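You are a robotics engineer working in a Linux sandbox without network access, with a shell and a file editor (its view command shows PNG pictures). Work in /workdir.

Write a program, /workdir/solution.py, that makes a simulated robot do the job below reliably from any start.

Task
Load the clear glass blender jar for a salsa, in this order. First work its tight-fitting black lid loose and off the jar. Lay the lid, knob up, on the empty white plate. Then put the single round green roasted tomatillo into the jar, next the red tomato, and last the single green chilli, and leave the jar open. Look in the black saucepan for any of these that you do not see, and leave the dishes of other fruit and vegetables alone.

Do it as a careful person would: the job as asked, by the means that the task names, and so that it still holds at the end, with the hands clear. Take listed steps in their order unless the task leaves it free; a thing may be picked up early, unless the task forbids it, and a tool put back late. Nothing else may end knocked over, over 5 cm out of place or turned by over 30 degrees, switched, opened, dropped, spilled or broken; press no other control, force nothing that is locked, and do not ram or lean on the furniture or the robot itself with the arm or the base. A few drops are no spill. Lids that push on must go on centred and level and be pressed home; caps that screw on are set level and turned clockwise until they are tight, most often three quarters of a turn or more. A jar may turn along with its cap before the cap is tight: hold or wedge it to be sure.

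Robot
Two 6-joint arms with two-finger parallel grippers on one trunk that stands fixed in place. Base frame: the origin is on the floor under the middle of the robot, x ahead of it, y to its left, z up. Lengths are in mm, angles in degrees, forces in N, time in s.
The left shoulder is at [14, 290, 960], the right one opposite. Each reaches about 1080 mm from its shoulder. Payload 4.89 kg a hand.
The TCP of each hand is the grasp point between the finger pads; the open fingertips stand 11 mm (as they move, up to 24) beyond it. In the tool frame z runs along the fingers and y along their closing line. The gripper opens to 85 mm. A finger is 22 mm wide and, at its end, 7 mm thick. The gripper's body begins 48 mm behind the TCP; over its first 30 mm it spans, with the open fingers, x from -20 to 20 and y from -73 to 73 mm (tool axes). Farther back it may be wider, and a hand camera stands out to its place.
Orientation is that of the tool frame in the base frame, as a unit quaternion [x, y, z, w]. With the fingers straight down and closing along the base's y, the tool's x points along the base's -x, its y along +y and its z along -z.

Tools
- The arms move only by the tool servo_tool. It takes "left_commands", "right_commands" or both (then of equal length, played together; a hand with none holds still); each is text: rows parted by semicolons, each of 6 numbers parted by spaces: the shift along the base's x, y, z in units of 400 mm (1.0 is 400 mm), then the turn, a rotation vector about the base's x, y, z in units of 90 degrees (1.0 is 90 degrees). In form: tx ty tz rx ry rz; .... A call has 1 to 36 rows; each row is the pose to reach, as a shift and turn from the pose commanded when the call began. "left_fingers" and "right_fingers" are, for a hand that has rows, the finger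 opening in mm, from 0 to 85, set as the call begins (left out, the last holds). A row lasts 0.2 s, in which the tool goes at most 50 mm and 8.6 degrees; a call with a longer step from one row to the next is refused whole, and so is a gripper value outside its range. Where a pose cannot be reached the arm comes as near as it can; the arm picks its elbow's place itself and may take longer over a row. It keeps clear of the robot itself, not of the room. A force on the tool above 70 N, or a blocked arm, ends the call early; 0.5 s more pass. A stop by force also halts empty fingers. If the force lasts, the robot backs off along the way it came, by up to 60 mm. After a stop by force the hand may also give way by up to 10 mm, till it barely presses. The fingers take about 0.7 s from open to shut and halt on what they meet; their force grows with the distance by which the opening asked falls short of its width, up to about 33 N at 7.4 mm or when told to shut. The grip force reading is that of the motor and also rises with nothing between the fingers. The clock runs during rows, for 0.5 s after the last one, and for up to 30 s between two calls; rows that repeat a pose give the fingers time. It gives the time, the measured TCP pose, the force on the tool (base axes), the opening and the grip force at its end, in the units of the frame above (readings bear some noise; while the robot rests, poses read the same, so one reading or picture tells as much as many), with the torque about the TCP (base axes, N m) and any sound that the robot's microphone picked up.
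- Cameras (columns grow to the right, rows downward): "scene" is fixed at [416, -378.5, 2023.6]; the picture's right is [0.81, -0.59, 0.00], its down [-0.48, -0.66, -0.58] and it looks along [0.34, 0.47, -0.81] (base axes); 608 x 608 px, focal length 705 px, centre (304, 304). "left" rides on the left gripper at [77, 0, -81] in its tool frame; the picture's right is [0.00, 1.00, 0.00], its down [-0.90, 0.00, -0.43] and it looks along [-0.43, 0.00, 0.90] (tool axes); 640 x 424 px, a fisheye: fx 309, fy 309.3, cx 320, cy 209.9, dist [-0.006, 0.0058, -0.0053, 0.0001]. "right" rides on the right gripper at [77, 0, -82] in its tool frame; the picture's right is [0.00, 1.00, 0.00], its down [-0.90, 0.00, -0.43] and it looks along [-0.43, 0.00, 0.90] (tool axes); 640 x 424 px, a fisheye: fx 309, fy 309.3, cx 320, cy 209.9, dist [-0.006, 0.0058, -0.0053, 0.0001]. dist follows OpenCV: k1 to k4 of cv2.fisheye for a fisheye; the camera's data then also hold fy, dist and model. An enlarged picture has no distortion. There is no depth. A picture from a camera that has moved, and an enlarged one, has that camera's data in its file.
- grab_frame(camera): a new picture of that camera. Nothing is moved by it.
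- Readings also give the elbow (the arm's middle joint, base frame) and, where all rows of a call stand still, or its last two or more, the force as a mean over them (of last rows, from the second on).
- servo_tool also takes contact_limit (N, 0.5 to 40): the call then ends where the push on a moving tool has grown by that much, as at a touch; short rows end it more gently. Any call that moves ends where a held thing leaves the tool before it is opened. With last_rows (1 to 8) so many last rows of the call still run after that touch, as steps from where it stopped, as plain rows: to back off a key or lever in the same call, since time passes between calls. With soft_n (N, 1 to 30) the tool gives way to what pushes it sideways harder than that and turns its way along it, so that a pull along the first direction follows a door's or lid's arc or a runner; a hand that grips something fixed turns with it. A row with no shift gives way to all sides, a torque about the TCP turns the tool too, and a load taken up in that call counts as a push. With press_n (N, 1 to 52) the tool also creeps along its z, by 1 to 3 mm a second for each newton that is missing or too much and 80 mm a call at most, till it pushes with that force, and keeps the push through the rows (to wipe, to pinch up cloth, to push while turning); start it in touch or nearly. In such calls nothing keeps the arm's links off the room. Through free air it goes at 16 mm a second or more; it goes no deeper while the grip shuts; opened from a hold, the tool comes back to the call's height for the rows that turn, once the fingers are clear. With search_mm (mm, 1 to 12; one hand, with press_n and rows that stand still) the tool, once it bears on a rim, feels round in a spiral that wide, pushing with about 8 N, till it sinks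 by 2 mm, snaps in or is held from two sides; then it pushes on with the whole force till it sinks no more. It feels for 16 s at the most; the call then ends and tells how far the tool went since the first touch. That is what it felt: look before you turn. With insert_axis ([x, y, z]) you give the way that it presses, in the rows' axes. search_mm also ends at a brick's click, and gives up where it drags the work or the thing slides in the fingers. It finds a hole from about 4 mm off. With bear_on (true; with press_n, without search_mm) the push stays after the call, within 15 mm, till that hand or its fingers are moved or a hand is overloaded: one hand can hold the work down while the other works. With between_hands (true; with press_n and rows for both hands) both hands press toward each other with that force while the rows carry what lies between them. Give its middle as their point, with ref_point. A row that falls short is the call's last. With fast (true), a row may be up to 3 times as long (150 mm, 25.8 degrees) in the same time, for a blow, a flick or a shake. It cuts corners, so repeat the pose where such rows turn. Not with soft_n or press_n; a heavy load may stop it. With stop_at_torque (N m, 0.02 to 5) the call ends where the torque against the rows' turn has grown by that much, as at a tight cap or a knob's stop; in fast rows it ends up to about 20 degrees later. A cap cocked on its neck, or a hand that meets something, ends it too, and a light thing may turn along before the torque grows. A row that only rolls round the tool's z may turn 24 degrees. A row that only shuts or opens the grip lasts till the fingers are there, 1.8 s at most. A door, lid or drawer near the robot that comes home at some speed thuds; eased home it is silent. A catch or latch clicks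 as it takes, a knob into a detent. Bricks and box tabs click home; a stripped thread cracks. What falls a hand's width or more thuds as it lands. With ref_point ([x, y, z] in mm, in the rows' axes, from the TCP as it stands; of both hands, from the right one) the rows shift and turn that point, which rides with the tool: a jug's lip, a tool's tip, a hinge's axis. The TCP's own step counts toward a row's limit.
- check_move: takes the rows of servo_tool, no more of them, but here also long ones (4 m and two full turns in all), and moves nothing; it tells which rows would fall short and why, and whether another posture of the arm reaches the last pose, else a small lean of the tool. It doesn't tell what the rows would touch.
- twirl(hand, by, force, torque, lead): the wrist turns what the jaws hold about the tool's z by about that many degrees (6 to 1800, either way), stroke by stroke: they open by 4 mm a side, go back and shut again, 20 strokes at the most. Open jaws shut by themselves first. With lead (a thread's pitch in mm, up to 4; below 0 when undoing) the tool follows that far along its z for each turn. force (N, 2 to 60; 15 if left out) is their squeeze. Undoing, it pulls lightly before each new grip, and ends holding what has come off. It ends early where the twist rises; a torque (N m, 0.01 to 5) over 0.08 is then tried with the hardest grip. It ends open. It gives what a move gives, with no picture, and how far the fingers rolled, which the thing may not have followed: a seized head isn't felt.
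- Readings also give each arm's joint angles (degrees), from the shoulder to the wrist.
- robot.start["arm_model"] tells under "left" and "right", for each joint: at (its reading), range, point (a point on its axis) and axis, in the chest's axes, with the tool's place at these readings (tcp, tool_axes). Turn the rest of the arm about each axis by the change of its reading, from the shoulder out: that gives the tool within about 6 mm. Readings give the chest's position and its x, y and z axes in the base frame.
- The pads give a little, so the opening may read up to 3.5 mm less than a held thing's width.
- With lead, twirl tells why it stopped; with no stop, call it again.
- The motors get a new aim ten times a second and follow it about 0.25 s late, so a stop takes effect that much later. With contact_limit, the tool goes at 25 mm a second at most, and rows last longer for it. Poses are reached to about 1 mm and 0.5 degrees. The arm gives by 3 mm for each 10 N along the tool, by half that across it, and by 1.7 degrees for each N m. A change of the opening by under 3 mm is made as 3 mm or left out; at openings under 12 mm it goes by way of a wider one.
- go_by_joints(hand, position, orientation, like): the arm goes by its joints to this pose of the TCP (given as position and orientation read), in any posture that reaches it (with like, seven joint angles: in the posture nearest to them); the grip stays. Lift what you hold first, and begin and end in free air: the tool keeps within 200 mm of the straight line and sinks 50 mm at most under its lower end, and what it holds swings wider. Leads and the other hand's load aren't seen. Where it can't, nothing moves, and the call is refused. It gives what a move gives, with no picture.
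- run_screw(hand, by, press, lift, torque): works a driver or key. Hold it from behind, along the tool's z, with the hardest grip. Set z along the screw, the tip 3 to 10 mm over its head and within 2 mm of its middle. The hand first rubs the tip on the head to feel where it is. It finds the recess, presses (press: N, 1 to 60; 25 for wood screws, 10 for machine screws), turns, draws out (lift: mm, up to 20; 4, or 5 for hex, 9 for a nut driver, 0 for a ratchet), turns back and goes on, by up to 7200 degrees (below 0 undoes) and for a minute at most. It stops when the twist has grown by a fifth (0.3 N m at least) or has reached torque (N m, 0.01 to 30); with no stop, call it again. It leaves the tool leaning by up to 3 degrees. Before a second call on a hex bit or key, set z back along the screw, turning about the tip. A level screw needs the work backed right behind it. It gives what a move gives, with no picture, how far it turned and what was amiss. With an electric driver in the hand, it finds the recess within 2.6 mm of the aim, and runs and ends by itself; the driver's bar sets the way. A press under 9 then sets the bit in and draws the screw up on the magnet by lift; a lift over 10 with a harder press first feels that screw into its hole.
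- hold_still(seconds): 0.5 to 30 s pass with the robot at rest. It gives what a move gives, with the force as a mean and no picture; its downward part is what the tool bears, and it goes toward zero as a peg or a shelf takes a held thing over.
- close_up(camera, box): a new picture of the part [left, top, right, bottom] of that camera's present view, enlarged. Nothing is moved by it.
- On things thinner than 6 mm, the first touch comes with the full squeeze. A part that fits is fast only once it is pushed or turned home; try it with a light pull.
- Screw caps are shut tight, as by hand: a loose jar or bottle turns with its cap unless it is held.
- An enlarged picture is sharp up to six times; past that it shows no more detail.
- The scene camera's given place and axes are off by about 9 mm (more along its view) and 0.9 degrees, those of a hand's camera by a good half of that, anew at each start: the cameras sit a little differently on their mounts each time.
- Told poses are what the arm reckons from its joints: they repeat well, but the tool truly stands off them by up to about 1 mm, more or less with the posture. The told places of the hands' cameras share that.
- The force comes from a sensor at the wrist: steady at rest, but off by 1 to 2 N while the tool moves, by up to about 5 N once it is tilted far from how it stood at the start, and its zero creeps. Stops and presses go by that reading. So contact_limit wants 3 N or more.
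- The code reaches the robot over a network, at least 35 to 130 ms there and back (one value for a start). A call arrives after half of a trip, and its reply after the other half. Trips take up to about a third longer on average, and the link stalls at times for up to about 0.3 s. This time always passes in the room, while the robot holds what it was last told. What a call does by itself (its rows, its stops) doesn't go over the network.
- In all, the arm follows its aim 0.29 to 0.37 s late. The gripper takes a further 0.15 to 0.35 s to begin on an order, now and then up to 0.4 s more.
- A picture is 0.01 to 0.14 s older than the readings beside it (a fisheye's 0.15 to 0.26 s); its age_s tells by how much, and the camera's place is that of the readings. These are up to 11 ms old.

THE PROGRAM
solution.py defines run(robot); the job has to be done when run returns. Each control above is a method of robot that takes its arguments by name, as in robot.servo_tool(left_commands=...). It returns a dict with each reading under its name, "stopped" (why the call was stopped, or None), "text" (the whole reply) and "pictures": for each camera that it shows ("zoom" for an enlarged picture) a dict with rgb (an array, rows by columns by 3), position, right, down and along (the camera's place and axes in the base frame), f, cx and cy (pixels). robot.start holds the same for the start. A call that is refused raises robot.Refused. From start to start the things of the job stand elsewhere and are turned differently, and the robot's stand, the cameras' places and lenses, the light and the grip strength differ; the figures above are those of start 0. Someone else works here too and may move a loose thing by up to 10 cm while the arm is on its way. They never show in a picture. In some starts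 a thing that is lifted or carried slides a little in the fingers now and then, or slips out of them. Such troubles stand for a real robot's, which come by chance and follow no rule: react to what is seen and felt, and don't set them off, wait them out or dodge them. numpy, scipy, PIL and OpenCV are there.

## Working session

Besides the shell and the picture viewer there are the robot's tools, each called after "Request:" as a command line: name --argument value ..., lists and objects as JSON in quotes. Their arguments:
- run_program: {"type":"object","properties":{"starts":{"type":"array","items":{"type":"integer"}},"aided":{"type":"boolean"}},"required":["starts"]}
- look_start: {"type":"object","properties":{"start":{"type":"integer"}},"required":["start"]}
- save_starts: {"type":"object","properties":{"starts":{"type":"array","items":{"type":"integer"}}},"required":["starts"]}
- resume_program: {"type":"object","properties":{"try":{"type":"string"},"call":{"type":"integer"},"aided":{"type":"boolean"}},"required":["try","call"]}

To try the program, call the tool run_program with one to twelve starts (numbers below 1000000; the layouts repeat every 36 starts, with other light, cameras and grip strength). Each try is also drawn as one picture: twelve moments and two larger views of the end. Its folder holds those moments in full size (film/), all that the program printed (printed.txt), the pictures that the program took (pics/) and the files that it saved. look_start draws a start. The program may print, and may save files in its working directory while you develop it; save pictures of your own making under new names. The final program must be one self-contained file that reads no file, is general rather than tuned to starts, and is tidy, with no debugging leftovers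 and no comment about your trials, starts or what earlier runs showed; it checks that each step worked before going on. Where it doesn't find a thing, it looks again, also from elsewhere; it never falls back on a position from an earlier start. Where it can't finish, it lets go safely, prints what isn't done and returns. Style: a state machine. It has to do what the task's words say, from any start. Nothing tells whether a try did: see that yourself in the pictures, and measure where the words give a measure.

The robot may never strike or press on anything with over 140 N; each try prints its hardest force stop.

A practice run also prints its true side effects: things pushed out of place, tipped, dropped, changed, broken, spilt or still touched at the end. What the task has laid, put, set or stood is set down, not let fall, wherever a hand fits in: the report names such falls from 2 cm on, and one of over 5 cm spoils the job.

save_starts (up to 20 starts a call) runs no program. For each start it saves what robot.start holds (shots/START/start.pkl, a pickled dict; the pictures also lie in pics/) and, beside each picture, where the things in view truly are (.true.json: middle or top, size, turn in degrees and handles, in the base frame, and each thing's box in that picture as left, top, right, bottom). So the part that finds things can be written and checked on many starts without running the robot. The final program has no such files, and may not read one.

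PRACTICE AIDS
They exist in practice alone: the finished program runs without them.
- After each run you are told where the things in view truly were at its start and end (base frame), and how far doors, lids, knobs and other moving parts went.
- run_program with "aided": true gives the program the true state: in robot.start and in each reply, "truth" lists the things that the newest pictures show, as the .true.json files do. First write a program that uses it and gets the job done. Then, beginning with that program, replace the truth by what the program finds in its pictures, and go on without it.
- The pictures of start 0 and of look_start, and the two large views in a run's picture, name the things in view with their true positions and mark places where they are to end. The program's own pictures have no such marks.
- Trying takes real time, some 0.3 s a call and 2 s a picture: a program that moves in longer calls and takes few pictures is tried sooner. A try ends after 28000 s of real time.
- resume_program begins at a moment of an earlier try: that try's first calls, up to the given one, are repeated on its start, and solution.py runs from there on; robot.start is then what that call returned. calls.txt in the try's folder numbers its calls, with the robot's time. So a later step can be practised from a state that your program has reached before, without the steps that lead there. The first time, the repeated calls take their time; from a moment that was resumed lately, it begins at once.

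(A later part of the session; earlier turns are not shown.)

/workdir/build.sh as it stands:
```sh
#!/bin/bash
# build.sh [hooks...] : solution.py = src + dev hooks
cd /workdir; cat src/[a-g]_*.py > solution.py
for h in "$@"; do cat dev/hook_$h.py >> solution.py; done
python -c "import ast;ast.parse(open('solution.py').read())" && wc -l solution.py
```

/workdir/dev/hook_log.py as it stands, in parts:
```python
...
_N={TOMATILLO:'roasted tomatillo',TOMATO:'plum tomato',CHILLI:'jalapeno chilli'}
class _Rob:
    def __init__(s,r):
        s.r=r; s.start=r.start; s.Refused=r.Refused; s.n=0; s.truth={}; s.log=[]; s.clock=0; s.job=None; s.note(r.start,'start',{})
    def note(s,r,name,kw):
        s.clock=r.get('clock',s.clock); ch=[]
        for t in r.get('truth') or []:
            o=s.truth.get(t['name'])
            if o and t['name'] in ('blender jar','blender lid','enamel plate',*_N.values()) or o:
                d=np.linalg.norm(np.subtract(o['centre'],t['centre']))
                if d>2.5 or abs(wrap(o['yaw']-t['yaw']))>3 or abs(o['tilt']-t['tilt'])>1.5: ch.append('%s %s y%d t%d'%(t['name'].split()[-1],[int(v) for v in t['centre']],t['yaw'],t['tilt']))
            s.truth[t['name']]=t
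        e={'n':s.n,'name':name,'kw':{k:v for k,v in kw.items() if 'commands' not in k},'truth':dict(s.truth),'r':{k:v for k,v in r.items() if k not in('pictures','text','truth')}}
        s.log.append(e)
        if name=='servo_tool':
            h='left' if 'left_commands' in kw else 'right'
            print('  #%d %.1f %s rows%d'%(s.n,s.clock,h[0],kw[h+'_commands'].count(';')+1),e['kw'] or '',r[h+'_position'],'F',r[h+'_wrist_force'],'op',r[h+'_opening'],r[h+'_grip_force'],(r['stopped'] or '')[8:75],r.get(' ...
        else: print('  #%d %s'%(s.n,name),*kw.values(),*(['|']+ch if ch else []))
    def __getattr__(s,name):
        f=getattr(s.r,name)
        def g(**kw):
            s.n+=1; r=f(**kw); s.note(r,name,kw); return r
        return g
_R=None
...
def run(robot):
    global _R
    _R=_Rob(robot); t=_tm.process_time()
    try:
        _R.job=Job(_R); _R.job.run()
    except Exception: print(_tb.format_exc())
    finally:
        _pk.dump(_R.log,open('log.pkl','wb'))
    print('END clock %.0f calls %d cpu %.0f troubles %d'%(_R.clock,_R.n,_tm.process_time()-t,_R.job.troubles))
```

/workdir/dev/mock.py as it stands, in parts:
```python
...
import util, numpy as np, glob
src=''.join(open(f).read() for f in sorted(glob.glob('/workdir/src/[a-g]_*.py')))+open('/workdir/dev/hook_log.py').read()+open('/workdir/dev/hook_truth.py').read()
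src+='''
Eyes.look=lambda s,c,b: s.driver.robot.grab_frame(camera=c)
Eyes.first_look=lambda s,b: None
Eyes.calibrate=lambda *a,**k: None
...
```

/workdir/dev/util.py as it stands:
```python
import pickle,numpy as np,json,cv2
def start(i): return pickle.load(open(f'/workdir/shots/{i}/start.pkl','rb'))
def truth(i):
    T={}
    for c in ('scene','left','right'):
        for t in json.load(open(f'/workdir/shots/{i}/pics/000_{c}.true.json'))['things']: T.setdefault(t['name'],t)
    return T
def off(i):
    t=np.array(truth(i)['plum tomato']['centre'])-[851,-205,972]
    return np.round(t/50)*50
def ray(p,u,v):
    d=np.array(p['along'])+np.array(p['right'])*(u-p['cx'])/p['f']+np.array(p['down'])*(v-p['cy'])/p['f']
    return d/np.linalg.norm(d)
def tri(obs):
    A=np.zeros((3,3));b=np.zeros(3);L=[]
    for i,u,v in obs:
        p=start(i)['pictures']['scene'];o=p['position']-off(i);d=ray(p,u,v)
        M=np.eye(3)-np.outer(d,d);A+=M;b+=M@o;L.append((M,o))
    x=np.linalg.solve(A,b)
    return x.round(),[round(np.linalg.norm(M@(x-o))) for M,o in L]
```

Request:
run_program --starts '[0,3,4,10,13,17,20,30]' --aided true

```text
start 0: the program ran to its end; ended at 13 s after 8 calls; force stops 0; side effects: none; picture: runs/015_start0/film.png
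truly, at the start (base frame, mm): blender jar middle [1046.0, 93.0, 1017.0], turned -13.0 degrees; blender lid middle [1022.0, 99.0, 1150.0], turned -13.0 degrees; enamel plate middle [849.0, 638.0, 911.0], turned 47.0 degrees; roasted tomatillo middle [939.0, -285.0, 964.0], turned -93.0 degrees; plum tomato middle [901.0, -205.0, 972.0], turned -95.0 degrees; jalapeno chilli middle [936.0, 270.0, 911.0], turned -8.0 degrees
truly, at the end (base frame, mm): blender jar middle [1046.0, 93.0, 1017.0], turned -13.0 degrees; blender lid middle [1022.0, 99.0, 1150.0], turned -13.0 degrees; enamel plate middle [849.0, 638.0, 911.0], turned 47.0 degrees; roasted tomatillo middle [939.0, -285.0, 964.0], turned -93.0 degrees; plum tomato middle [901.0, -205.0, 972.0], turned -95.0 degrees; jalapeno chilli middle [936.0, 270.0, 911.0], turned -8.0 degrees; blender rotor middle [1022.0, 99.0, 928.0], turned to -0.0 degrees (shut 0.0, open 360.0); lid middle [1215.0, 229.0, 1089.0], turned -70.0 degrees; lid middle [1160.0, 374.0, 1168.0], turned 180.0 degrees; herb jar middle [1215.0, 229.0, 1004.0], turned -70.0 degrees; water bottle middle [1160.0, 374.0, 1040.0], turned 180.0 degrees; seasoning sauce bottle middle [1285.0, 203.0, 1050.0], turned -80.0 degrees; saucepan middle [953.0, -308.0, 1005.0], turned -52.0 degrees
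truly, parts that move: blender rotor turns from 0 (shut) to 360 (open) degrees: -0 at the start, -0 to -0 on the way, -0 at the end
  #0 start
STATE survey t=0
  #1 2.8 l rows10 {'left_fingers': 85.0} [629.9, 329.5, 1369.7] F [0.0, 0.1, -0.1] op 85.1 0.0  
  #2 5.6 r rows10 {'right_fingers': 85.0} [689.8, -190.6, 1369.6] F [-0.5, 0.5, 0.3] op 85.1 0.1  
  #3 grab_frame left
  #4 grab_frame right
  #5 grab_frame scene
STATE turn_jar t=6
  #6 9.8 r rows10 {'right_fingers': 85.0} [500.0, -449.4, 1340.1] F [0.4, -0.2, 0.1] op 85.1 0.1  
  #7 13.2 l rows13 {'left_fingers': 85.0} [941.7, 92.0, 1216.9] F [0.7, 0.0, 0.1] op 85.1 0.1   | lid [1160, 374, 1168] y180 t0
Traceback (most recent call last):
  File "solution.py", line 1404, in run
    _R.job=Job(_R); _R.job.run()
                    ~~~~~~~~~~^^
  File "solution.py", line 811, in run
    state = steps[state]()
  File "solution.py", line 1386, in g
    print('STATE',name,'t=%.0f'%_R.clock); return f(self,*a,**k)
                                                  ~^^^^^^^^^^^^^
  File "solution.py", line 1159, in turn_jar
    self.stroke(hand, lambda: self.knob_space(hand), lambda: knob_grips(self.world.knob), self.turn_needed(),
    ~~~~~~~~~~~^^^^^^^^^^^^^^^^^^^^^^^^^^^^^^^^^^^^^^^^^^^^^^^^^^^^^^^^^^^^^^^^^^^^^^^^^^^^^^^^^^^^^^^^^^^^^^
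  File "solution.py", line 1145, in stroke
    reach = self.come_near(hand, plan, measure, opening)
  File "solution.py", line 1006, in come_near
    shift = measure(hand)
  File "solution.py", line 905, in measure_knob
    knob = find_knob(self.look(hand), world, world.knob)
                     ~~~~~~~~~^^^^^^
  File "solution.py", line 1394, in _look
    out+=_look0(self,c)
         ~~~~~~^^^^^^^^
  File "solution.py", line 853, in look
    return [self.eyes.look(camera, self.bodies()) for camera in cameras]
            ~~~~~~~~~~~~~~^^^^^^^^^^^^^^^^^^^^^^^
  File "solution.py", line 640, in look
    return self.driver.robot.grab_frame(camera=camera)["pictures"][camera]
           ~~~~~~~~~~~~~~~~~~~~~~~~~~~~^^^^^^^^^^^^^^^
  File "solution.py", line 1380, in g
    s.n+=1; r=f(**kw); s.note(r,name,kw); return r
                       ~~~~~~^^^^^^^^^^^
  File "solution.py", line 1369, in note
    if d>2.5 or abs(wrap(o['yaw']-t['yaw']))>3 or abs(o['tilt']-t['tilt'])>1.5: ch.append('%s %s y%d t%d'%(t['name'].split()[-1],[int(v) for v in t['centre']],t['yaw'],t['tilt']))
                         ~^^^^^^^
KeyError: 'yaw'

END clock 13 calls 8 cpu 1 troubles 0

start 3: the program ran to its end; ended at 13 s after 8 calls; force stops 0; side effects: none; picture: runs/015_start3/film.png
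truly, at the start (base frame, mm): blender jar middle [914.0, 178.0, 1017.0], turned -93.0 degrees; blender lid middle [915.0, 202.0, 1150.0], turned -93.0 degrees; enamel plate middle [868.0, 440.0, 911.0], turned 152.0 degrees; roasted tomatillo middle [939.0, -285.0, 964.0], turned -93.0 degrees; plum tomato middle [901.0, -205.0, 972.0], turned -95.0 degrees; jalapeno chilli middle [1088.0, 172.0, 911.0], turned -29.0 degrees
truly, at the end (base frame, mm): blender jar middle [914.0, 178.0, 1017.0], turned -93.0 degrees; blender lid middle [915.0, 202.0, 1150.0], turned -93.0 degrees; enamel plate middle [868.0, 440.0, 911.0], turned 152.0 degrees; roasted tomatillo middle [939.0, -285.0, 964.0], turned -93.0 degrees; plum tomato middle [901.0, -205.0, 972.0], turned -95.0 degrees; jalapeno chilli middle [1088.0, 172.0, 911.0], turned -29.0 degrees; lid middle [1160.0, 325.0, 1168.0], turned 180.0 degrees; blender rotor middle [915.0, 202.0, 928.0], turned to -0.0 degrees (shut 0.0, open 360.0); lid middle [1215.0, 180.0, 1089.0], turned -70.0 degrees; water bottle middle [1160.0, 325.0, 1040.0], turned 180.0 degrees; herb jar middle [1215.0, 180.0, 1004.0], turned -70.0 degrees
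truly, parts that move: blender rotor turns from 0 (shut) to 360 (open) degrees: -0 at the start, -0 to -0 on the way, -0 at the end
  #0 start
STATE survey t=0
  #1 2.7 l rows10 {'left_fingers': 85.0} [629.7, 330.4, 1370.1] F [1.2, 0.7, -2.3] op 85.3 0.1  
  #2 5.4 r rows10 {'right_fingers': 85.0} [690.1, -190.3, 1369.4] F [-0.8, 0.7, 0.9] op 85.3 0.0  
  #3 grab_frame left
  #4 grab_frame right
  #5 grab_frame scene
STATE slide_jar t=5
  #6 10.0 r rows10 {'right_fingers': 85.0} [499.8, -449.6, 1340.5] F [-0.8, 0.9, 0.8] op 85.3 0.0  
  #7 12.8 l rows9 {'left_fingers': 85.0} [869.7, 213.8, 1252.6] F [0.4, 1.5, -2.1] op 85.3 0.1   | lid [1215, 180, 1089] y-70 t0
Traceback (most recent call last):
  File "solution.py", line 1404, in run
    _R.job=Job(_R); _R.job.run()
                    ~~~~~~~~~~^^
  File "solution.py", line 811, in run
    state = steps[state]()
  File "solution.py", line 1386, in g
    print('STATE',name,'t=%.0f'%_R.clock); return f(self,*a,**k)
                                                  ~^^^^^^^^^^^^^
  File "solution.py", line 1102, in slide_jar
    reach = self.come_near(hand, plan, self.measure_knob, OPEN)
  File "solution.py", line 1006, in come_near
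    shift = measure(hand)
  File "solution.py", line 905, in measure_knob
    knob = find_knob(self.look(hand), world, world.knob)
                     ~~~~~~~~~^^^^^^
  File "solution.py", line 1394, in _look
    out+=_look0(self,c)
         ~~~~~~^^^^^^^^
  File "solution.py", line 853, in look
    return [self.eyes.look(camera, self.bodies()) for camera in cameras]
            ~~~~~~~~~~~~~~^^^^^^^^^^^^^^^^^^^^^^^
  File "solution.py", line 640, in look
    return self.driver.robot.grab_frame(camera=camera)["pictures"][camera]
           ~~~~~~~~~~~~~~~~~~~~~~~~~~~~^^^^^^^^^^^^^^^
  File "solution.py", line 1380, in g
    s.n+=1; r=f(**kw); s.note(r,name,kw); return r
                       ~~~~~~^^^^^^^^^^^
  File "solution.py", line 1369, in note
    if d>2.5 or abs(wrap(o['yaw']-t['yaw']))>3 or abs(o['tilt']-t['tilt'])>1.5: ch.append('%s %s y%d t%d'%(t['name'].split()[-1],[int(v) for v in t['centre']],t['yaw'],t['tilt']))
                         ~^^^^^^^
KeyError: 'yaw'

END clock 13 calls 8 cpu 2 troubles 0

start 4: the program ran to its end; ended at 13 s after 8 calls; force stops 0; side effects: none; picture: runs/015_start4/film.png
truly, at the start (base frame, mm): blender jar middle [878.0, 292.0, 1017.0], turned -13.0 degrees; blender lid middle [854.0, 298.0, 1150.0], turned -13.0 degrees; enamel plate middle [765.0, 709.0, 911.0], turned -152.0 degrees; roasted tomatillo middle [889.0, -285.0, 964.0], turned -93.0 degrees; plum tomato middle [851.0, -205.0, 972.0], turned -95.0 degrees; jalapeno chilli middle [994.0, 487.0, 911.0], turned -88.0 degrees
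truly, at the end (base frame, mm): blender jar middle [878.0, 292.0, 1017.0], turned -13.0 degrees; blender lid middle [854.0, 298.0, 1150.0], turned -13.0 degrees; enamel plate middle [765.0, 709.0, 911.0], turned -152.0 degrees; roasted tomatillo middle [889.0, -285.0, 964.0], turned -93.0 degrees; plum tomato middle [851.0, -205.0, 972.0], turned -95.0 degrees; jalapeno chilli middle [994.0, 487.0, 911.0], turned -88.0 degrees; blender rotor middle [854.0, 298.0, 928.0], turned to -0.0 degrees (shut 0.0, open 360.0); lid middle [1110.0, 400.0, 1168.0], turned 180.0 degrees; lid middle [1165.0, 255.0, 1089.0], turned -70.0 degrees; water bottle middle [1110.0, 400.0, 1040.0], turned 180.0 degrees; herb jar middle [1165.0, 255.0, 1004.0], turned -70.0 degrees
truly, parts that move: blender rotor turns from 0 (shut) to 360 (open) degrees: -0 at the start, -0 to -0 on the way, -0 at the end
  #0 start
STATE survey t=0
  #1 2.7 l rows10 {'left_fingers': 85.0} [630.4, 330.7, 1369.6] F [-1.1, -0.1, -1.4] op 85.1 0.1  
  #2 5.7 r rows11 {'right_fingers': 85.0} [689.9, -190.2, 1370.0] F [0.0, 1.6, 0.5] op 85.1 0.1  
  #3 grab_frame left
  #4 grab_frame right
  #5 grab_frame scene
STATE turn_jar t=6
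  #6 10.8 r rows10 {'right_fingers': 85.0} [500.1, -449.2, 1339.7] F [0.5, 1.5, 0.7] op 85.1 0.0  
  #7 13.3 l rows7 {'left_fingers': 85.0} [811.7, 277.6, 1252.9] F [-1.3, -0.7, -2.5] op 85.1 0.1   | lid [1165, 255, 1089] y-70 t0
Traceback (most recent call last):
  File "solution.py", line 1404, in run
    _R.job=Job(_R); _R.job.run()
                    ~~~~~~~~~~^^
  File "solution.py", line 811, in run
    state = steps[state]()
  File "solution.py", line 1386, in g
    print('STATE',name,'t=%.0f'%_R.clock); return f(self,*a,**k)
                                                  ~^^^^^^^^^^^^^
  File "solution.py", line 1159, in turn_jar
    self.stroke(hand, lambda: self.knob_space(hand), lambda: knob_grips(self.world.knob), self.turn_needed(),
    ~~~~~~~~~~~^^^^^^^^^^^^^^^^^^^^^^^^^^^^^^^^^^^^^^^^^^^^^^^^^^^^^^^^^^^^^^^^^^^^^^^^^^^^^^^^^^^^^^^^^^^^^^
  File "solution.py", line 1145, in stroke
    reach = self.come_near(hand, plan, measure, opening)
  File "solution.py", line 1006, in come_near
    shift = measure(hand)
  File "solution.py", line 905, in measure_knob
    knob = find_knob(self.look(hand), world, world.knob)
                     ~~~~~~~~~^^^^^^
  File "solution.py", line 1394, in _look
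    out+=_look0(self,c)
         ~~~~~~^^^^^^^^
  File "solution.py", line 853, in look
    return [self.eyes.look(camera, self.bodies()) for camera in cameras]
            ~~~~~~~~~~~~~~^^^^^^^^^^^^^^^^^^^^^^^
  File "solution.py", line 640, in look
    return self.driver.robot.grab_frame(camera=camera)["pictures"][camera]
           ~~~~~~~~~~~~~~~~~~~~~~~~~~~~^^^^^^^^^^^^^^^
  File "solution.py", line 1380, in g
    s.n+=1; r=f(**kw); s.note(r,name,kw); return r
                       ~~~~~~^^^^^^^^^^^
  File "solution.py", line 1369, in note
    if d>2.5 or abs(wrap(o['yaw']-t['yaw']))>3 or abs(o['tilt']-t['tilt'])>1.5: ch.append('%s %s y%d t%d'%(t['name'].split()[-1],[int(v) for v in t['centre']],t['yaw'],t['tilt']))
                         ~^^^^^^^
KeyError: 'yaw'

END clock 13 calls 8 cpu 2 troubles 0

start 10: the program ran to its end; ended at 15 s after 8 calls; force stops 0; side effects: none; picture: runs/015_start10/film.png
truly, at the start (base frame, mm): blender jar middle [753.0, 122.0, 1017.0], turned 176.0 degrees; blender lid middle [777.0, 120.0, 1150.0], turned 176.0 degrees; enamel plate middle [865.0, 536.0, 911.0], turned -66.0 degrees; roasted tomatillo middle [889.0, -285.0, 964.0], turned -93.0 degrees; plum tomato middle [851.0, -205.0, 972.0], turned -95.0 degrees; jalapeno chilli middle [1015.0, 31.0, 911.0], turned -102.0 degrees
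truly, at the end (base frame, mm): blender jar middle [753.0, 122.0, 1017.0], turned 176.0 degrees; blender lid middle [777.0, 120.0, 1150.0], turned 176.0 degrees; enamel plate middle [865.0, 536.0, 911.0], turned -66.0 degrees; roasted tomatillo middle [889.0, -285.0, 964.0], turned -93.0 degrees; plum tomato middle [851.0, -205.0, 972.0], turned -95.0 degrees; jalapeno chilli middle [1015.0, 31.0, 911.0], turned -102.0 degrees; blender rotor middle [777.0, 120.0, 928.0], turned to -0.0 degrees (shut 0.0, open 360.0); oven knob middle [637.0, -165.0, 834.0], turned to 0.0 degrees (shut 0.0, open 240.0); pot drawer middle [854.0, 192.0, 750.0], slid to 0.0 (shut 0.0, open 350.0); oven light button middle [640.0, -230.0, 830.0], slid to -0.0 (shut 0.0, open 4.0)
truly, parts that move: blender rotor turns from 0 (shut) to 360 (open) degrees: -0 at the start, -0 to -0 on the way, -0 at the end; oven knob turns from 0 (shut) to 240 (open) degrees: 0 at the start, 0 to 0 on the way, 0 at the end; pot drawer slides from 0 (shut) to 350 (open) mm: 0 at the start, 0 to 0 on the way, 0 at the end; oven light button slides from 0 (shut) to 4 (open) mm: -0 at the start, -0 to -0 on the way, -0 at the end
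  #0 start
STATE survey t=0
  #1 2.7 l rows10 {'left_fingers': 85.0} [629.6, 330.3, 1369.9] F [1.3, -0.8, 0.1] op 85.3 0.0  
  #2 5.5 r rows10 {'right_fingers': 85.0} [690.2, -189.4, 1370.0] F [0.4, -0.4, 1.2] op 85.3 0.0  
  #3 grab_frame left
  #4 grab_frame right
  #5 grab_frame scene
STATE slide_jar t=6
STATE pull_lid t=6
  #6 10.7 l rows7 {'left_fingers': 85.0} [499.9, 469.9, 1339.7] F [1.9, -0.8, 0.5] op 85.3 0.2  
  #7 14.6 r rows16 {'right_fingers': 55.0} [578.9, 133.1, 1080.6] F [0.4, -2.9, 7.1] op 55.1 0.0  
Traceback (most recent call last):
  File "solution.py", line 1404, in run
    _R.job=Job(_R); _R.job.run()
                    ~~~~~~~~~~^^
  File "solution.py", line 811, in run
    state = steps[state]()
  File "solution.py", line 1386, in g
    print('STATE',name,'t=%.0f'%_R.clock); return f(self,*a,**k)
                                                  ~^^^^^^^^^^^^^
  File "solution.py", line 1199, in pull_lid
    self.enter(self.come_near("right", lambda: self.plan_handle("right"), self.measure_handle, 55.0))
               ~~~~~~~~~~~~~~^^^^^^^^^^^^^^^^^^^^^^^^^^^^^^^^^^^^^^^^^^^^^^^^^^^^^^^^^^^^^^^^^^^^^^^
  File "solution.py", line 1006, in come_near
    shift = measure(hand)
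  File "solution.py", line 922, in measure_handle
    world, views = self.world, self.look(hand)
                               ~~~~~~~~~^^^^^^
  File "solution.py", line 1394, in _look
    out+=_look0(self,c)
         ~~~~~~^^^^^^^^
  File "solution.py", line 853, in look
    return [self.eyes.look(camera, self.bodies()) for camera in cameras]
            ~~~~~~~~~~~~~~^^^^^^^^^^^^^^^^^^^^^^^
  File "solution.py", line 640, in look
    return self.driver.robot.grab_frame(camera=camera)["pictures"][camera]
           ~~~~~~~~~~~~~~~~~~~~~~~~~~~~^^^^^^^^^^^^^^^
  File "solution.py", line 1380, in g
    s.n+=1; r=f(**kw); s.note(r,name,kw); return r
                       ~~~~~~^^^^^^^^^^^
  File "solution.py", line 1369, in note
    if d>2.5 or abs(wrap(o['yaw']-t['yaw']))>3 or abs(o['tilt']-t['tilt'])>1.5: ch.append('%s %s y%d t%d'%(t['name'].split()[-1],[int(v) for v in t['centre']],t['yaw'],t['tilt']))
                         ~^^^^^^^
KeyError: 'yaw'

END clock 15 calls 8 cpu 3 troubles 0

start 13: the program ran to its end; ended at 14 s after 8 calls; force stops 0; side effects: none; picture: runs/015_start13/film.png
truly, at the start (base frame, mm): blender jar middle [881.0, 102.0, 1017.0], turned 40.0 degrees; blender lid middle [863.0, 87.0, 1150.0], turned 40.0 degrees; enamel plate middle [746.0, 662.0, 911.0], turned 178.0 degrees; roasted tomatillo middle [889.0, -284.0, 964.0], turned -93.0 degrees; plum tomato middle [851.0, -205.0, 972.0], turned -95.0 degrees; jalapeno chilli middle [919.0, 596.0, 911.0], turned 126.0 degrees
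truly, at the end (base frame, mm): blender jar middle [881.0, 102.0, 1017.0], turned 40.0 degrees; blender lid middle [863.0, 87.0, 1150.0], turned 40.0 degrees; enamel plate middle [746.0, 662.0, 911.0], turned 178.0 degrees; roasted tomatillo middle [889.0, -284.0, 964.0], turned -93.0 degrees; plum tomato middle [851.0, -205.0, 972.0], turned -95.0 degrees; jalapeno chilli middle [919.0, 596.0, 911.0], turned 126.0 degrees; blender rotor middle [863.0, 87.0, 928.0], turned to -0.0 degrees (shut 0.0, open 360.0); lid middle [1110.0, 333.0, 1168.0], turned 180.0 degrees; lid middle [1165.0, 188.0, 1089.0], turned -70.0 degrees; water bottle middle [1110.0, 333.0, 1040.0], turned 180.0 degrees; herb jar middle [1165.0, 188.0, 1004.0], turned -70.0 degrees
truly, parts that move: blender rotor turns from 0 (shut) to 360 (open) degrees: -0 at the start, -0 to -0 on the way, -0 at the end
  #0 start
STATE survey t=0
  #1 2.7 l rows10 {'left_fingers': 85.0} [629.8, 330.0, 1370.0] F [0.4, 2.2, 0.8] op 85.2 0.0  
  #2 5.4 r rows10 {'right_fingers': 85.0} [690.4, -190.4, 1369.7] F [1.0, 0.9, 0.4] op 85.2 0.1  
  #3 grab_frame left
  #4 grab_frame right
  #5 grab_frame scene
STATE turn_jar t=5
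  #6 10.5 r rows10 {'right_fingers': 85.0} [500.1, -449.5, 1339.7] F [1.0, 1.3, 0.7] op 85.2 0.0  
  #7 13.8 l rows12 {'left_fingers': 85.0} [838.7, 154.4, 1231.8] F [-0.8, 2.5, -1.7] op 85.2 0.2   | lid [1165, 188, 1089] y-70 t0
Traceback (most recent call last):
  File "solution.py", line 1404, in run
    _R.job=Job(_R); _R.job.run()
                    ~~~~~~~~~~^^
  File "solution.py", line 811, in run
    state = steps[state]()
  File "solution.py", line 1386, in g
    print('STATE',name,'t=%.0f'%_R.clock); return f(self,*a,**k)
                                                  ~^^^^^^^^^^^^^
  File "solution.py", line 1159, in turn_jar
    self.stroke(hand, lambda: self.knob_space(hand), lambda: knob_grips(self.world.knob), self.turn_needed(),
    ~~~~~~~~~~~^^^^^^^^^^^^^^^^^^^^^^^^^^^^^^^^^^^^^^^^^^^^^^^^^^^^^^^^^^^^^^^^^^^^^^^^^^^^^^^^^^^^^^^^^^^^^^
  File "solution.py", line 1145, in stroke
    reach = self.come_near(hand, plan, measure, opening)
  File "solution.py", line 1006, in come_near
    shift = measure(hand)
  File "solution.py", line 905, in measure_knob
    knob = find_knob(self.look(hand), world, world.knob)
                     ~~~~~~~~~^^^^^^
  File "solution.py", line 1394, in _look
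    out+=_look0(self,c)
         ~~~~~~^^^^^^^^
  File "solution.py", line 853, in look
    return [self.eyes.look(camera, self.bodies()) for camera in cameras]
            ~~~~~~~~~~~~~~^^^^^^^^^^^^^^^^^^^^^^^
  File "solution.py", line 640, in look
    return self.driver.robot.grab_frame(camera=camera)["pictures"][camera]
           ~~~~~~~~~~~~~~~~~~~~~~~~~~~~^^^^^^^^^^^^^^^
  File "solution.py", line 1380, in g
    s.n+=1; r=f(**kw); s.note(r,name,kw); return r
                       ~~~~~~^^^^^^^^^^^
  File "solution.py", line 1369, in note
    if d>2.5 or abs(wrap(o['yaw']-t['yaw']))>3 or abs(o['tilt']-t['tilt'])>1.5: ch.append('%s %s y%d t%d'%(t['name'].split()[-1],[int(v) for v in t['centre']],t['yaw'],t['tilt']))
                         ~^^^^^^^
KeyError: 'yaw'

END clock 14 calls 8 cpu 3 troubles 0

start 17: the program ran to its end; ended at 13 s after 8 calls; force stops 0; side effects: none; picture: runs/015_start17/film.png
truly, at the start (base frame, mm): blender jar middle [771.0, 191.0, 1017.0], turned 50.0 degrees; blender lid middle [755.0, 173.0, 1150.0], turned 50.0 degrees; enamel plate middle [764.0, 623.0, 911.0], turned -152.0 degrees; roasted tomatillo middle [889.0, -284.0, 964.0], turned -93.0 degrees; plum tomato middle [851.0, -205.0, 972.0], turned -95.0 degrees; jalapeno chilli middle [1061.0, 191.0, 911.0], turned 3.0 degrees
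truly, at the end (base frame, mm): blender jar middle [771.0, 191.0, 1017.0], turned 50.0 degrees; blender lid middle [755.0, 173.0, 1150.0], turned 50.0 degrees; enamel plate middle [764.0, 623.0, 911.0], turned -152.0 degrees; roasted tomatillo middle [889.0, -284.0, 964.0], turned -93.0 degrees; plum tomato middle [851.0, -205.0, 972.0], turned -95.0 degrees; jalapeno chilli middle [1061.0, 191.0, 911.0], turned 3.0 degrees; blender rotor middle [755.0, 173.0, 928.0], turned to -0.0 degrees (shut 0.0, open 360.0); lid middle [1110.0, 369.0, 1168.0], turned 180.0 degrees
truly, parts that move: blender rotor turns from 0 (shut) to 360 (open) degrees: -0 at the start, -0 to -0 on the way, -0 at the end
  #0 start
STATE survey t=0
  #1 2.7 l rows10 {'left_fingers': 85.0} [630.3, 330.1, 1370.1] F [-0.6, 0.1, -0.5] op 85.0 0.1  
  #2 5.3 r rows10 {'right_fingers': 85.0} [690.1, -191.0, 1370.2] F [0.5, 0.4, 0.1] op 85.0 0.0  
  #3 grab_frame left
  #4 grab_frame right
  #5 grab_frame scene
STATE slide_jar t=5
  #6 10.7 r rows10 {'right_fingers': 85.0} [499.3, -449.2, 1339.7] F [0.6, 0.7, 0.1] op 85.0 0.1  
  #7 13.3 l rows7 {'left_fingers': 85.0} [740.5, 179.9, 1261.3] F [-0.1, 0.0, -0.6] op 85.0 0.1  
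Traceback (most recent call last):
  File "solution.py", line 1404, in run
    _R.job=Job(_R); _R.job.run()
                    ~~~~~~~~~~^^
  File "solution.py", line 811, in run
    state = steps[state]()
  File "solution.py", line 1386, in g
    print('STATE',name,'t=%.0f'%_R.clock); return f(self,*a,**k)
                                                  ~^^^^^^^^^^^^^
  File "solution.py", line 1102, in slide_jar
    reach = self.come_near(hand, plan, self.measure_knob, OPEN)
  File "solution.py", line 1006, in come_near
    shift = measure(hand)
  File "solution.py", line 905, in measure_knob
    knob = find_knob(self.look(hand), world, world.knob)
                     ~~~~~~~~~^^^^^^
  File "solution.py", line 1394, in _look
    out+=_look0(self,c)
         ~~~~~~^^^^^^^^
  File "solution.py", line 853, in look
    return [self.eyes.look(camera, self.bodies()) for camera in cameras]
            ~~~~~~~~~~~~~~^^^^^^^^^^^^^^^^^^^^^^^
  File "solution.py", line 640, in look
    return self.driver.robot.grab_frame(camera=camera)["pictures"][camera]
           ~~~~~~~~~~~~~~~~~~~~~~~~~~~~^^^^^^^^^^^^^^^
  File "solution.py", line 1380, in g
    s.n+=1; r=f(**kw); s.note(r,name,kw); return r
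                       ~~~~~~^^^^^^^^^^^
  File "solution.py", line 1369, in note
    if d>2.5 or abs(wrap(o['yaw']-t['yaw']))>3 or abs(o['tilt']-t['tilt'])>1.5: ch.append('%s %s y%d t%d'%(t['name'].split()[-1],[int(v) for v in t['centre']],t['yaw'],t['tilt']))
                         ~^^^^^^^
KeyError: 'yaw'

END clock 13 calls 8 cpu 3 troubles 0

start 20: the program ran to its end; ended at 14 s after 8 calls; force stops 0; side effects: none; picture: runs/015_start20/film.png
truly, at the start (base frame, mm): blender jar middle [849.0, 50.0, 1017.0], turned -29.0 degrees; blender lid middle [828.0, 62.0, 1150.0], turned -29.0 degrees; enamel plate middle [784.0, 423.0, 911.0], turned 146.0 degrees; roasted tomatillo middle [889.0, -334.0, 964.0], turned -93.0 degrees; plum tomato middle [851.0, -255.0, 972.0], turned -95.0 degrees; jalapeno chilli middle [1013.0, 237.0, 911.0], turned -44.0 degrees
truly, at the end (base frame, mm): blender jar middle [849.0, 50.0, 1017.0], turned -29.0 degrees; blender lid middle [828.0, 62.0, 1150.0], turned -29.0 degrees; enamel plate middle [784.0, 423.0, 911.0], turned 146.0 degrees; roasted tomatillo middle [889.0, -334.0, 964.0], turned -93.0 degrees; plum tomato middle [851.0, -255.0, 972.0], turned -95.0 degrees; jalapeno chilli middle [1013.0, 237.0, 911.0], turned -44.0 degrees; blender rotor middle [828.0, 62.0, 928.0], turned to -0.0 degrees (shut 0.0, open 360.0); lid middle [1110.0, 273.0, 1168.0], turned 180.0 degrees; lid middle [1165.0, 128.0, 1089.0], turned -70.0 degrees
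truly, parts that move: blender rotor turns from 0 (shut) to 360 (open) degrees: -0 at the start, -0 to -0 on the way, -0 at the end
  #0 start
STATE survey t=0
  #1 2.7 l rows10 {'left_fingers': 85.0} [629.9, 330.3, 1370.2] F [-0.4, -0.5, 1.2] op 85.2 0.0  
  #2 5.4 r rows10 {'right_fingers': 85.0} [690.3, -190.8, 1369.0] F [-0.7, -0.5, 0.3] op 85.2 0.1  
  #3 grab_frame left
  #4 grab_frame right
  #5 grab_frame scene
STATE turn_jar t=5
  #6 10.6 r rows10 {'right_fingers': 85.0} [499.4, -449.1, 1341.4] F [-0.6, -0.6, 0.7] op 85.2 0.1  
  #7 13.5 l rows10 {'left_fingers': 85.0} [781.7, 66.0, 1252.5] F [-0.1, -0.3, 0.0] op 85.2 0.1   | lid [1165, 128, 1089] y-70 t0
Traceback (most recent call last):
  File "solution.py", line 1404, in run
    _R.job=Job(_R); _R.job.run()
                    ~~~~~~~~~~^^
  File "solution.py", line 811, in run
    state = steps[state]()
  File "solution.py", line 1386, in g
    print('STATE',name,'t=%.0f'%_R.clock); return f(self,*a,**k)
                                                  ~^^^^^^^^^^^^^
  File "solution.py", line 1159, in turn_jar
    self.stroke(hand, lambda: self.knob_space(hand), lambda: knob_grips(self.world.knob), self.turn_needed(),
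    ~~~~~~~~~~~^^^^^^^^^^^^^^^^^^^^^^^^^^^^^^^^^^^^^^^^^^^^^^^^^^^^^^^^^^^^^^^^^^^^^^^^^^^^^^^^^^^^^^^^^^^^^^
  File "solution.py", line 1145, in stroke
    reach = self.come_near(hand, plan, measure, opening)
  File "solution.py", line 1006, in come_near
    shift = measure(hand)
  File "solution.py", line 905, in measure_knob
    knob = find_knob(self.look(hand), world, world.knob)
                     ~~~~~~~~~^^^^^^
  File "solution.py", line 1394, in _look
    out+=_look0(self,c)
         ~~~~~~^^^^^^^^
  File "solution.py", line 853, in look
    return [self.eyes.look(camera, self.bodies()) for camera in cameras]
            ~~~~~~~~~~~~~~^^^^^^^^^^^^^^^^^^^^^^^
  File "solution.py", line 640, in look
    return self.driver.robot.grab_frame(camera=camera)["pictures"][camera]
           ~~~~~~~~~~~~~~~~~~~~~~~~~~~~^^^^^^^^^^^^^^^
  File "solution.py", line 1380, in g
    s.n+=1; r=f(**kw); s.note(r,name,kw); return r
                       ~~~~~~^^^^^^^^^^^
  File "solution.py", line 1369, in note
    if d>2.5 or abs(wrap(o['yaw']-t['yaw']))>3 or abs(o['tilt']-t['tilt'])>1.5: ch.append('%s %s y%d t%d'%(t['name'].split()[-1],[int(v) for v in t['centre']],t['yaw'],t['tilt']))
                         ~^^^^^^^
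KeyError: 'yaw'

END clock 14 calls 8 cpu 3 troubles 0

start 30: the program ran to its end; ended at 13 s after 8 calls; force stops 0; side effects: none; picture: runs/015_start30/film.png
truly, at the start (base frame, mm): blender jar middle [804.0, 107.0, 1017.0], turned -28.0 degrees; blender lid middle [783.0, 118.0, 1150.0], turned -28.0 degrees; enamel plate middle [884.0, 362.0, 911.0], turned -161.0 degrees; roasted tomatillo middle [939.0, -284.0, 964.0], turned -93.0 degrees; plum tomato middle [901.0, -205.0, 972.0], turned -95.0 degrees; jalapeno chilli middle [980.0, 80.0, 911.0], turned -101.0 degrees
truly, at the end (base frame, mm): blender jar middle [804.0, 107.0, 1017.0], turned -28.0 degrees; blender lid middle [783.0, 118.0, 1150.0], turned -28.0 degrees; enamel plate middle [884.0, 362.0, 911.0], turned -161.0 degrees; roasted tomatillo middle [939.0, -284.0, 964.0], turned -93.0 degrees; plum tomato middle [901.0, -205.0, 972.0], turned -95.0 degrees; jalapeno chilli middle [980.0, 80.0, 911.0], turned -101.0 degrees; blender rotor middle [783.0, 118.0, 928.0], turned to -0.0 degrees (shut 0.0, open 360.0); lid middle [1117.0, 245.0, 1168.0], turned 180.0 degrees
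truly, parts that move: blender rotor turns from 0 (shut) to 360 (open) degrees: -0 at the start, -0 to -0 on the way, -0 at the end
  #0 start
STATE survey t=0
  #1 2.8 l rows10 {'left_fingers': 85.0} [629.7, 329.9, 1370.2] F [-0.2, -0.5, -1.3] op 85.1 0.0  
  #2 5.6 r rows10 {'right_fingers': 85.0} [689.8, -190.4, 1369.6] F [-1.0, -0.1, 1.7] op 85.1 0.1  
  #3 grab_frame left
  #4 grab_frame right
  #5 grab_frame scene
STATE turn_jar t=6
  #6 10.0 r rows10 {'right_fingers': 85.0} [499.9, -449.7, 1340.5] F [-0.7, 0.1, 1.4] op 85.1 0.0  
  #7 12.8 l rows8 {'left_fingers': 85.0} [751.8, 123.0, 1258.7] F [0.2, 0.4, -1.3] op 85.1 0.1  
Traceback (most recent call last):
  File "solution.py", line 1404, in run
    _R.job=Job(_R); _R.job.run()
                    ~~~~~~~~~~^^
  File "solution.py", line 811, in run
    state = steps[state]()
  File "solution.py", line 1386, in g
    print('STATE',name,'t=%.0f'%_R.clock); return f(self,*a,**k)
                                                  ~^^^^^^^^^^^^^
  File "solution.py", line 1159, in turn_jar
    self.stroke(hand, lambda: self.knob_space(hand), lambda: knob_grips(self.world.knob), self.turn_needed(),
    ~~~~~~~~~~~^^^^^^^^^^^^^^^^^^^^^^^^^^^^^^^^^^^^^^^^^^^^^^^^^^^^^^^^^^^^^^^^^^^^^^^^^^^^^^^^^^^^^^^^^^^^^^
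  File "solution.py", line 1145, in stroke
    reach = self.come_near(hand, plan, measure, opening)
  File "solution.py", line 1006, in come_near
    shift = measure(hand)
  File "solution.py", line 905, in measure_knob
    knob = find_knob(self.look(hand), world, world.knob)
                     ~~~~~~~~~^^^^^^
  File "solution.py", line 1394, in _look
    out+=_look0(self,c)
         ~~~~~~^^^^^^^^
  File "solution.py", line 853, in look
    return [self.eyes.look(camera, self.bodies()) for camera in cameras]
            ~~~~~~~~~~~~~~^^^^^^^^^^^^^^^^^^^^^^^
  File "solution.py", line 640, in look
    return self.driver.robot.grab_frame(camera=camera)["pictures"][camera]
           ~~~~~~~~~~~~~~~~~~~~~~~~~~~~^^^^^^^^^^^^^^^
  File "solution.py", line 1380, in g
    s.n+=1; r=f(**kw); s.note(r,name,kw); return r
                       ~~~~~~^^^^^^^^^^^
  File "solution.py", line 1369, in note
    if d>2.5 or abs(wrap(o['yaw']-t['yaw']))>3 or abs(o['tilt']-t['tilt'])>1.5: ch.append('%s %s y%d t%d'%(t['name'].split()[-1],[int(v) for v in t['centre']],t['yaw'],t['tilt']))
                         ~^^^^^^^
KeyError: 'yaw'

END clock 13 calls 8 cpu 2 troubles 0
```

```bash
cd /workdir && python - <<'E'
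s=open('dev/hook_log.py').read()
s=s.replace("class _Rob:","""_print=print; _TR=[]
def print(*a,**k):
    _TR.append(' '.join(str(x) for x in a))
    if not _TR[-1].startswith(('  ','STATE')) or _MOCK: _print(*a,**k)
_MOCK=False
class _Rob:""")
s=s.replace("""            o=s.truth.get(t['name'])
            if o and t['name'] in ('blender jar','blender lid','enamel plate',*_N.values()) or o:
""","""            o=s.truth.get(t['name'])
            if o and 'yaw' in t and 'tilt' in t and t['name']!='lid' and 'centre' in t:
""")
s=s.replace("""        _pk.dump(_R.log,open('log.pkl','wb'))
    print('END clock %.0f calls %d cpu %.0f troubles %d'%(_R.clock,_R.n,_tm.process_time()-t,_R.job.troubles))
""","""        _pk.dump(_R.log,open('log.pkl','wb'))
        print('END clock %.0f calls %d cpu %.0f troubles %d'%(_R.clock,_R.n,_tm.process_time()-t,_R.job.troubles))
        open('trace.txt','w').write('\\n'.join(_TR)+'\\n')
""")
open('dev/hook_log.py','w').write(s)
s=open('dev/mock.py').read()
s=s.replace("Eyes.first_look=","_MOCK=True\nEyes.first_look=")
open('dev/mock.py','w').write(s)
E
python dev/mock.py 1; ./build.sh log truth; ls runs/015_start0
```

```text
1 survey pull_lid lay_lid pick deliver pick deliver pick deliver check
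     / The jar is loaded and open. / END clock 133 calls 78 cpu 14 troubles 0
1447 solution.py
calls.txt
film
film.png
log.pkl
pics
printed.txt
solution.py
```

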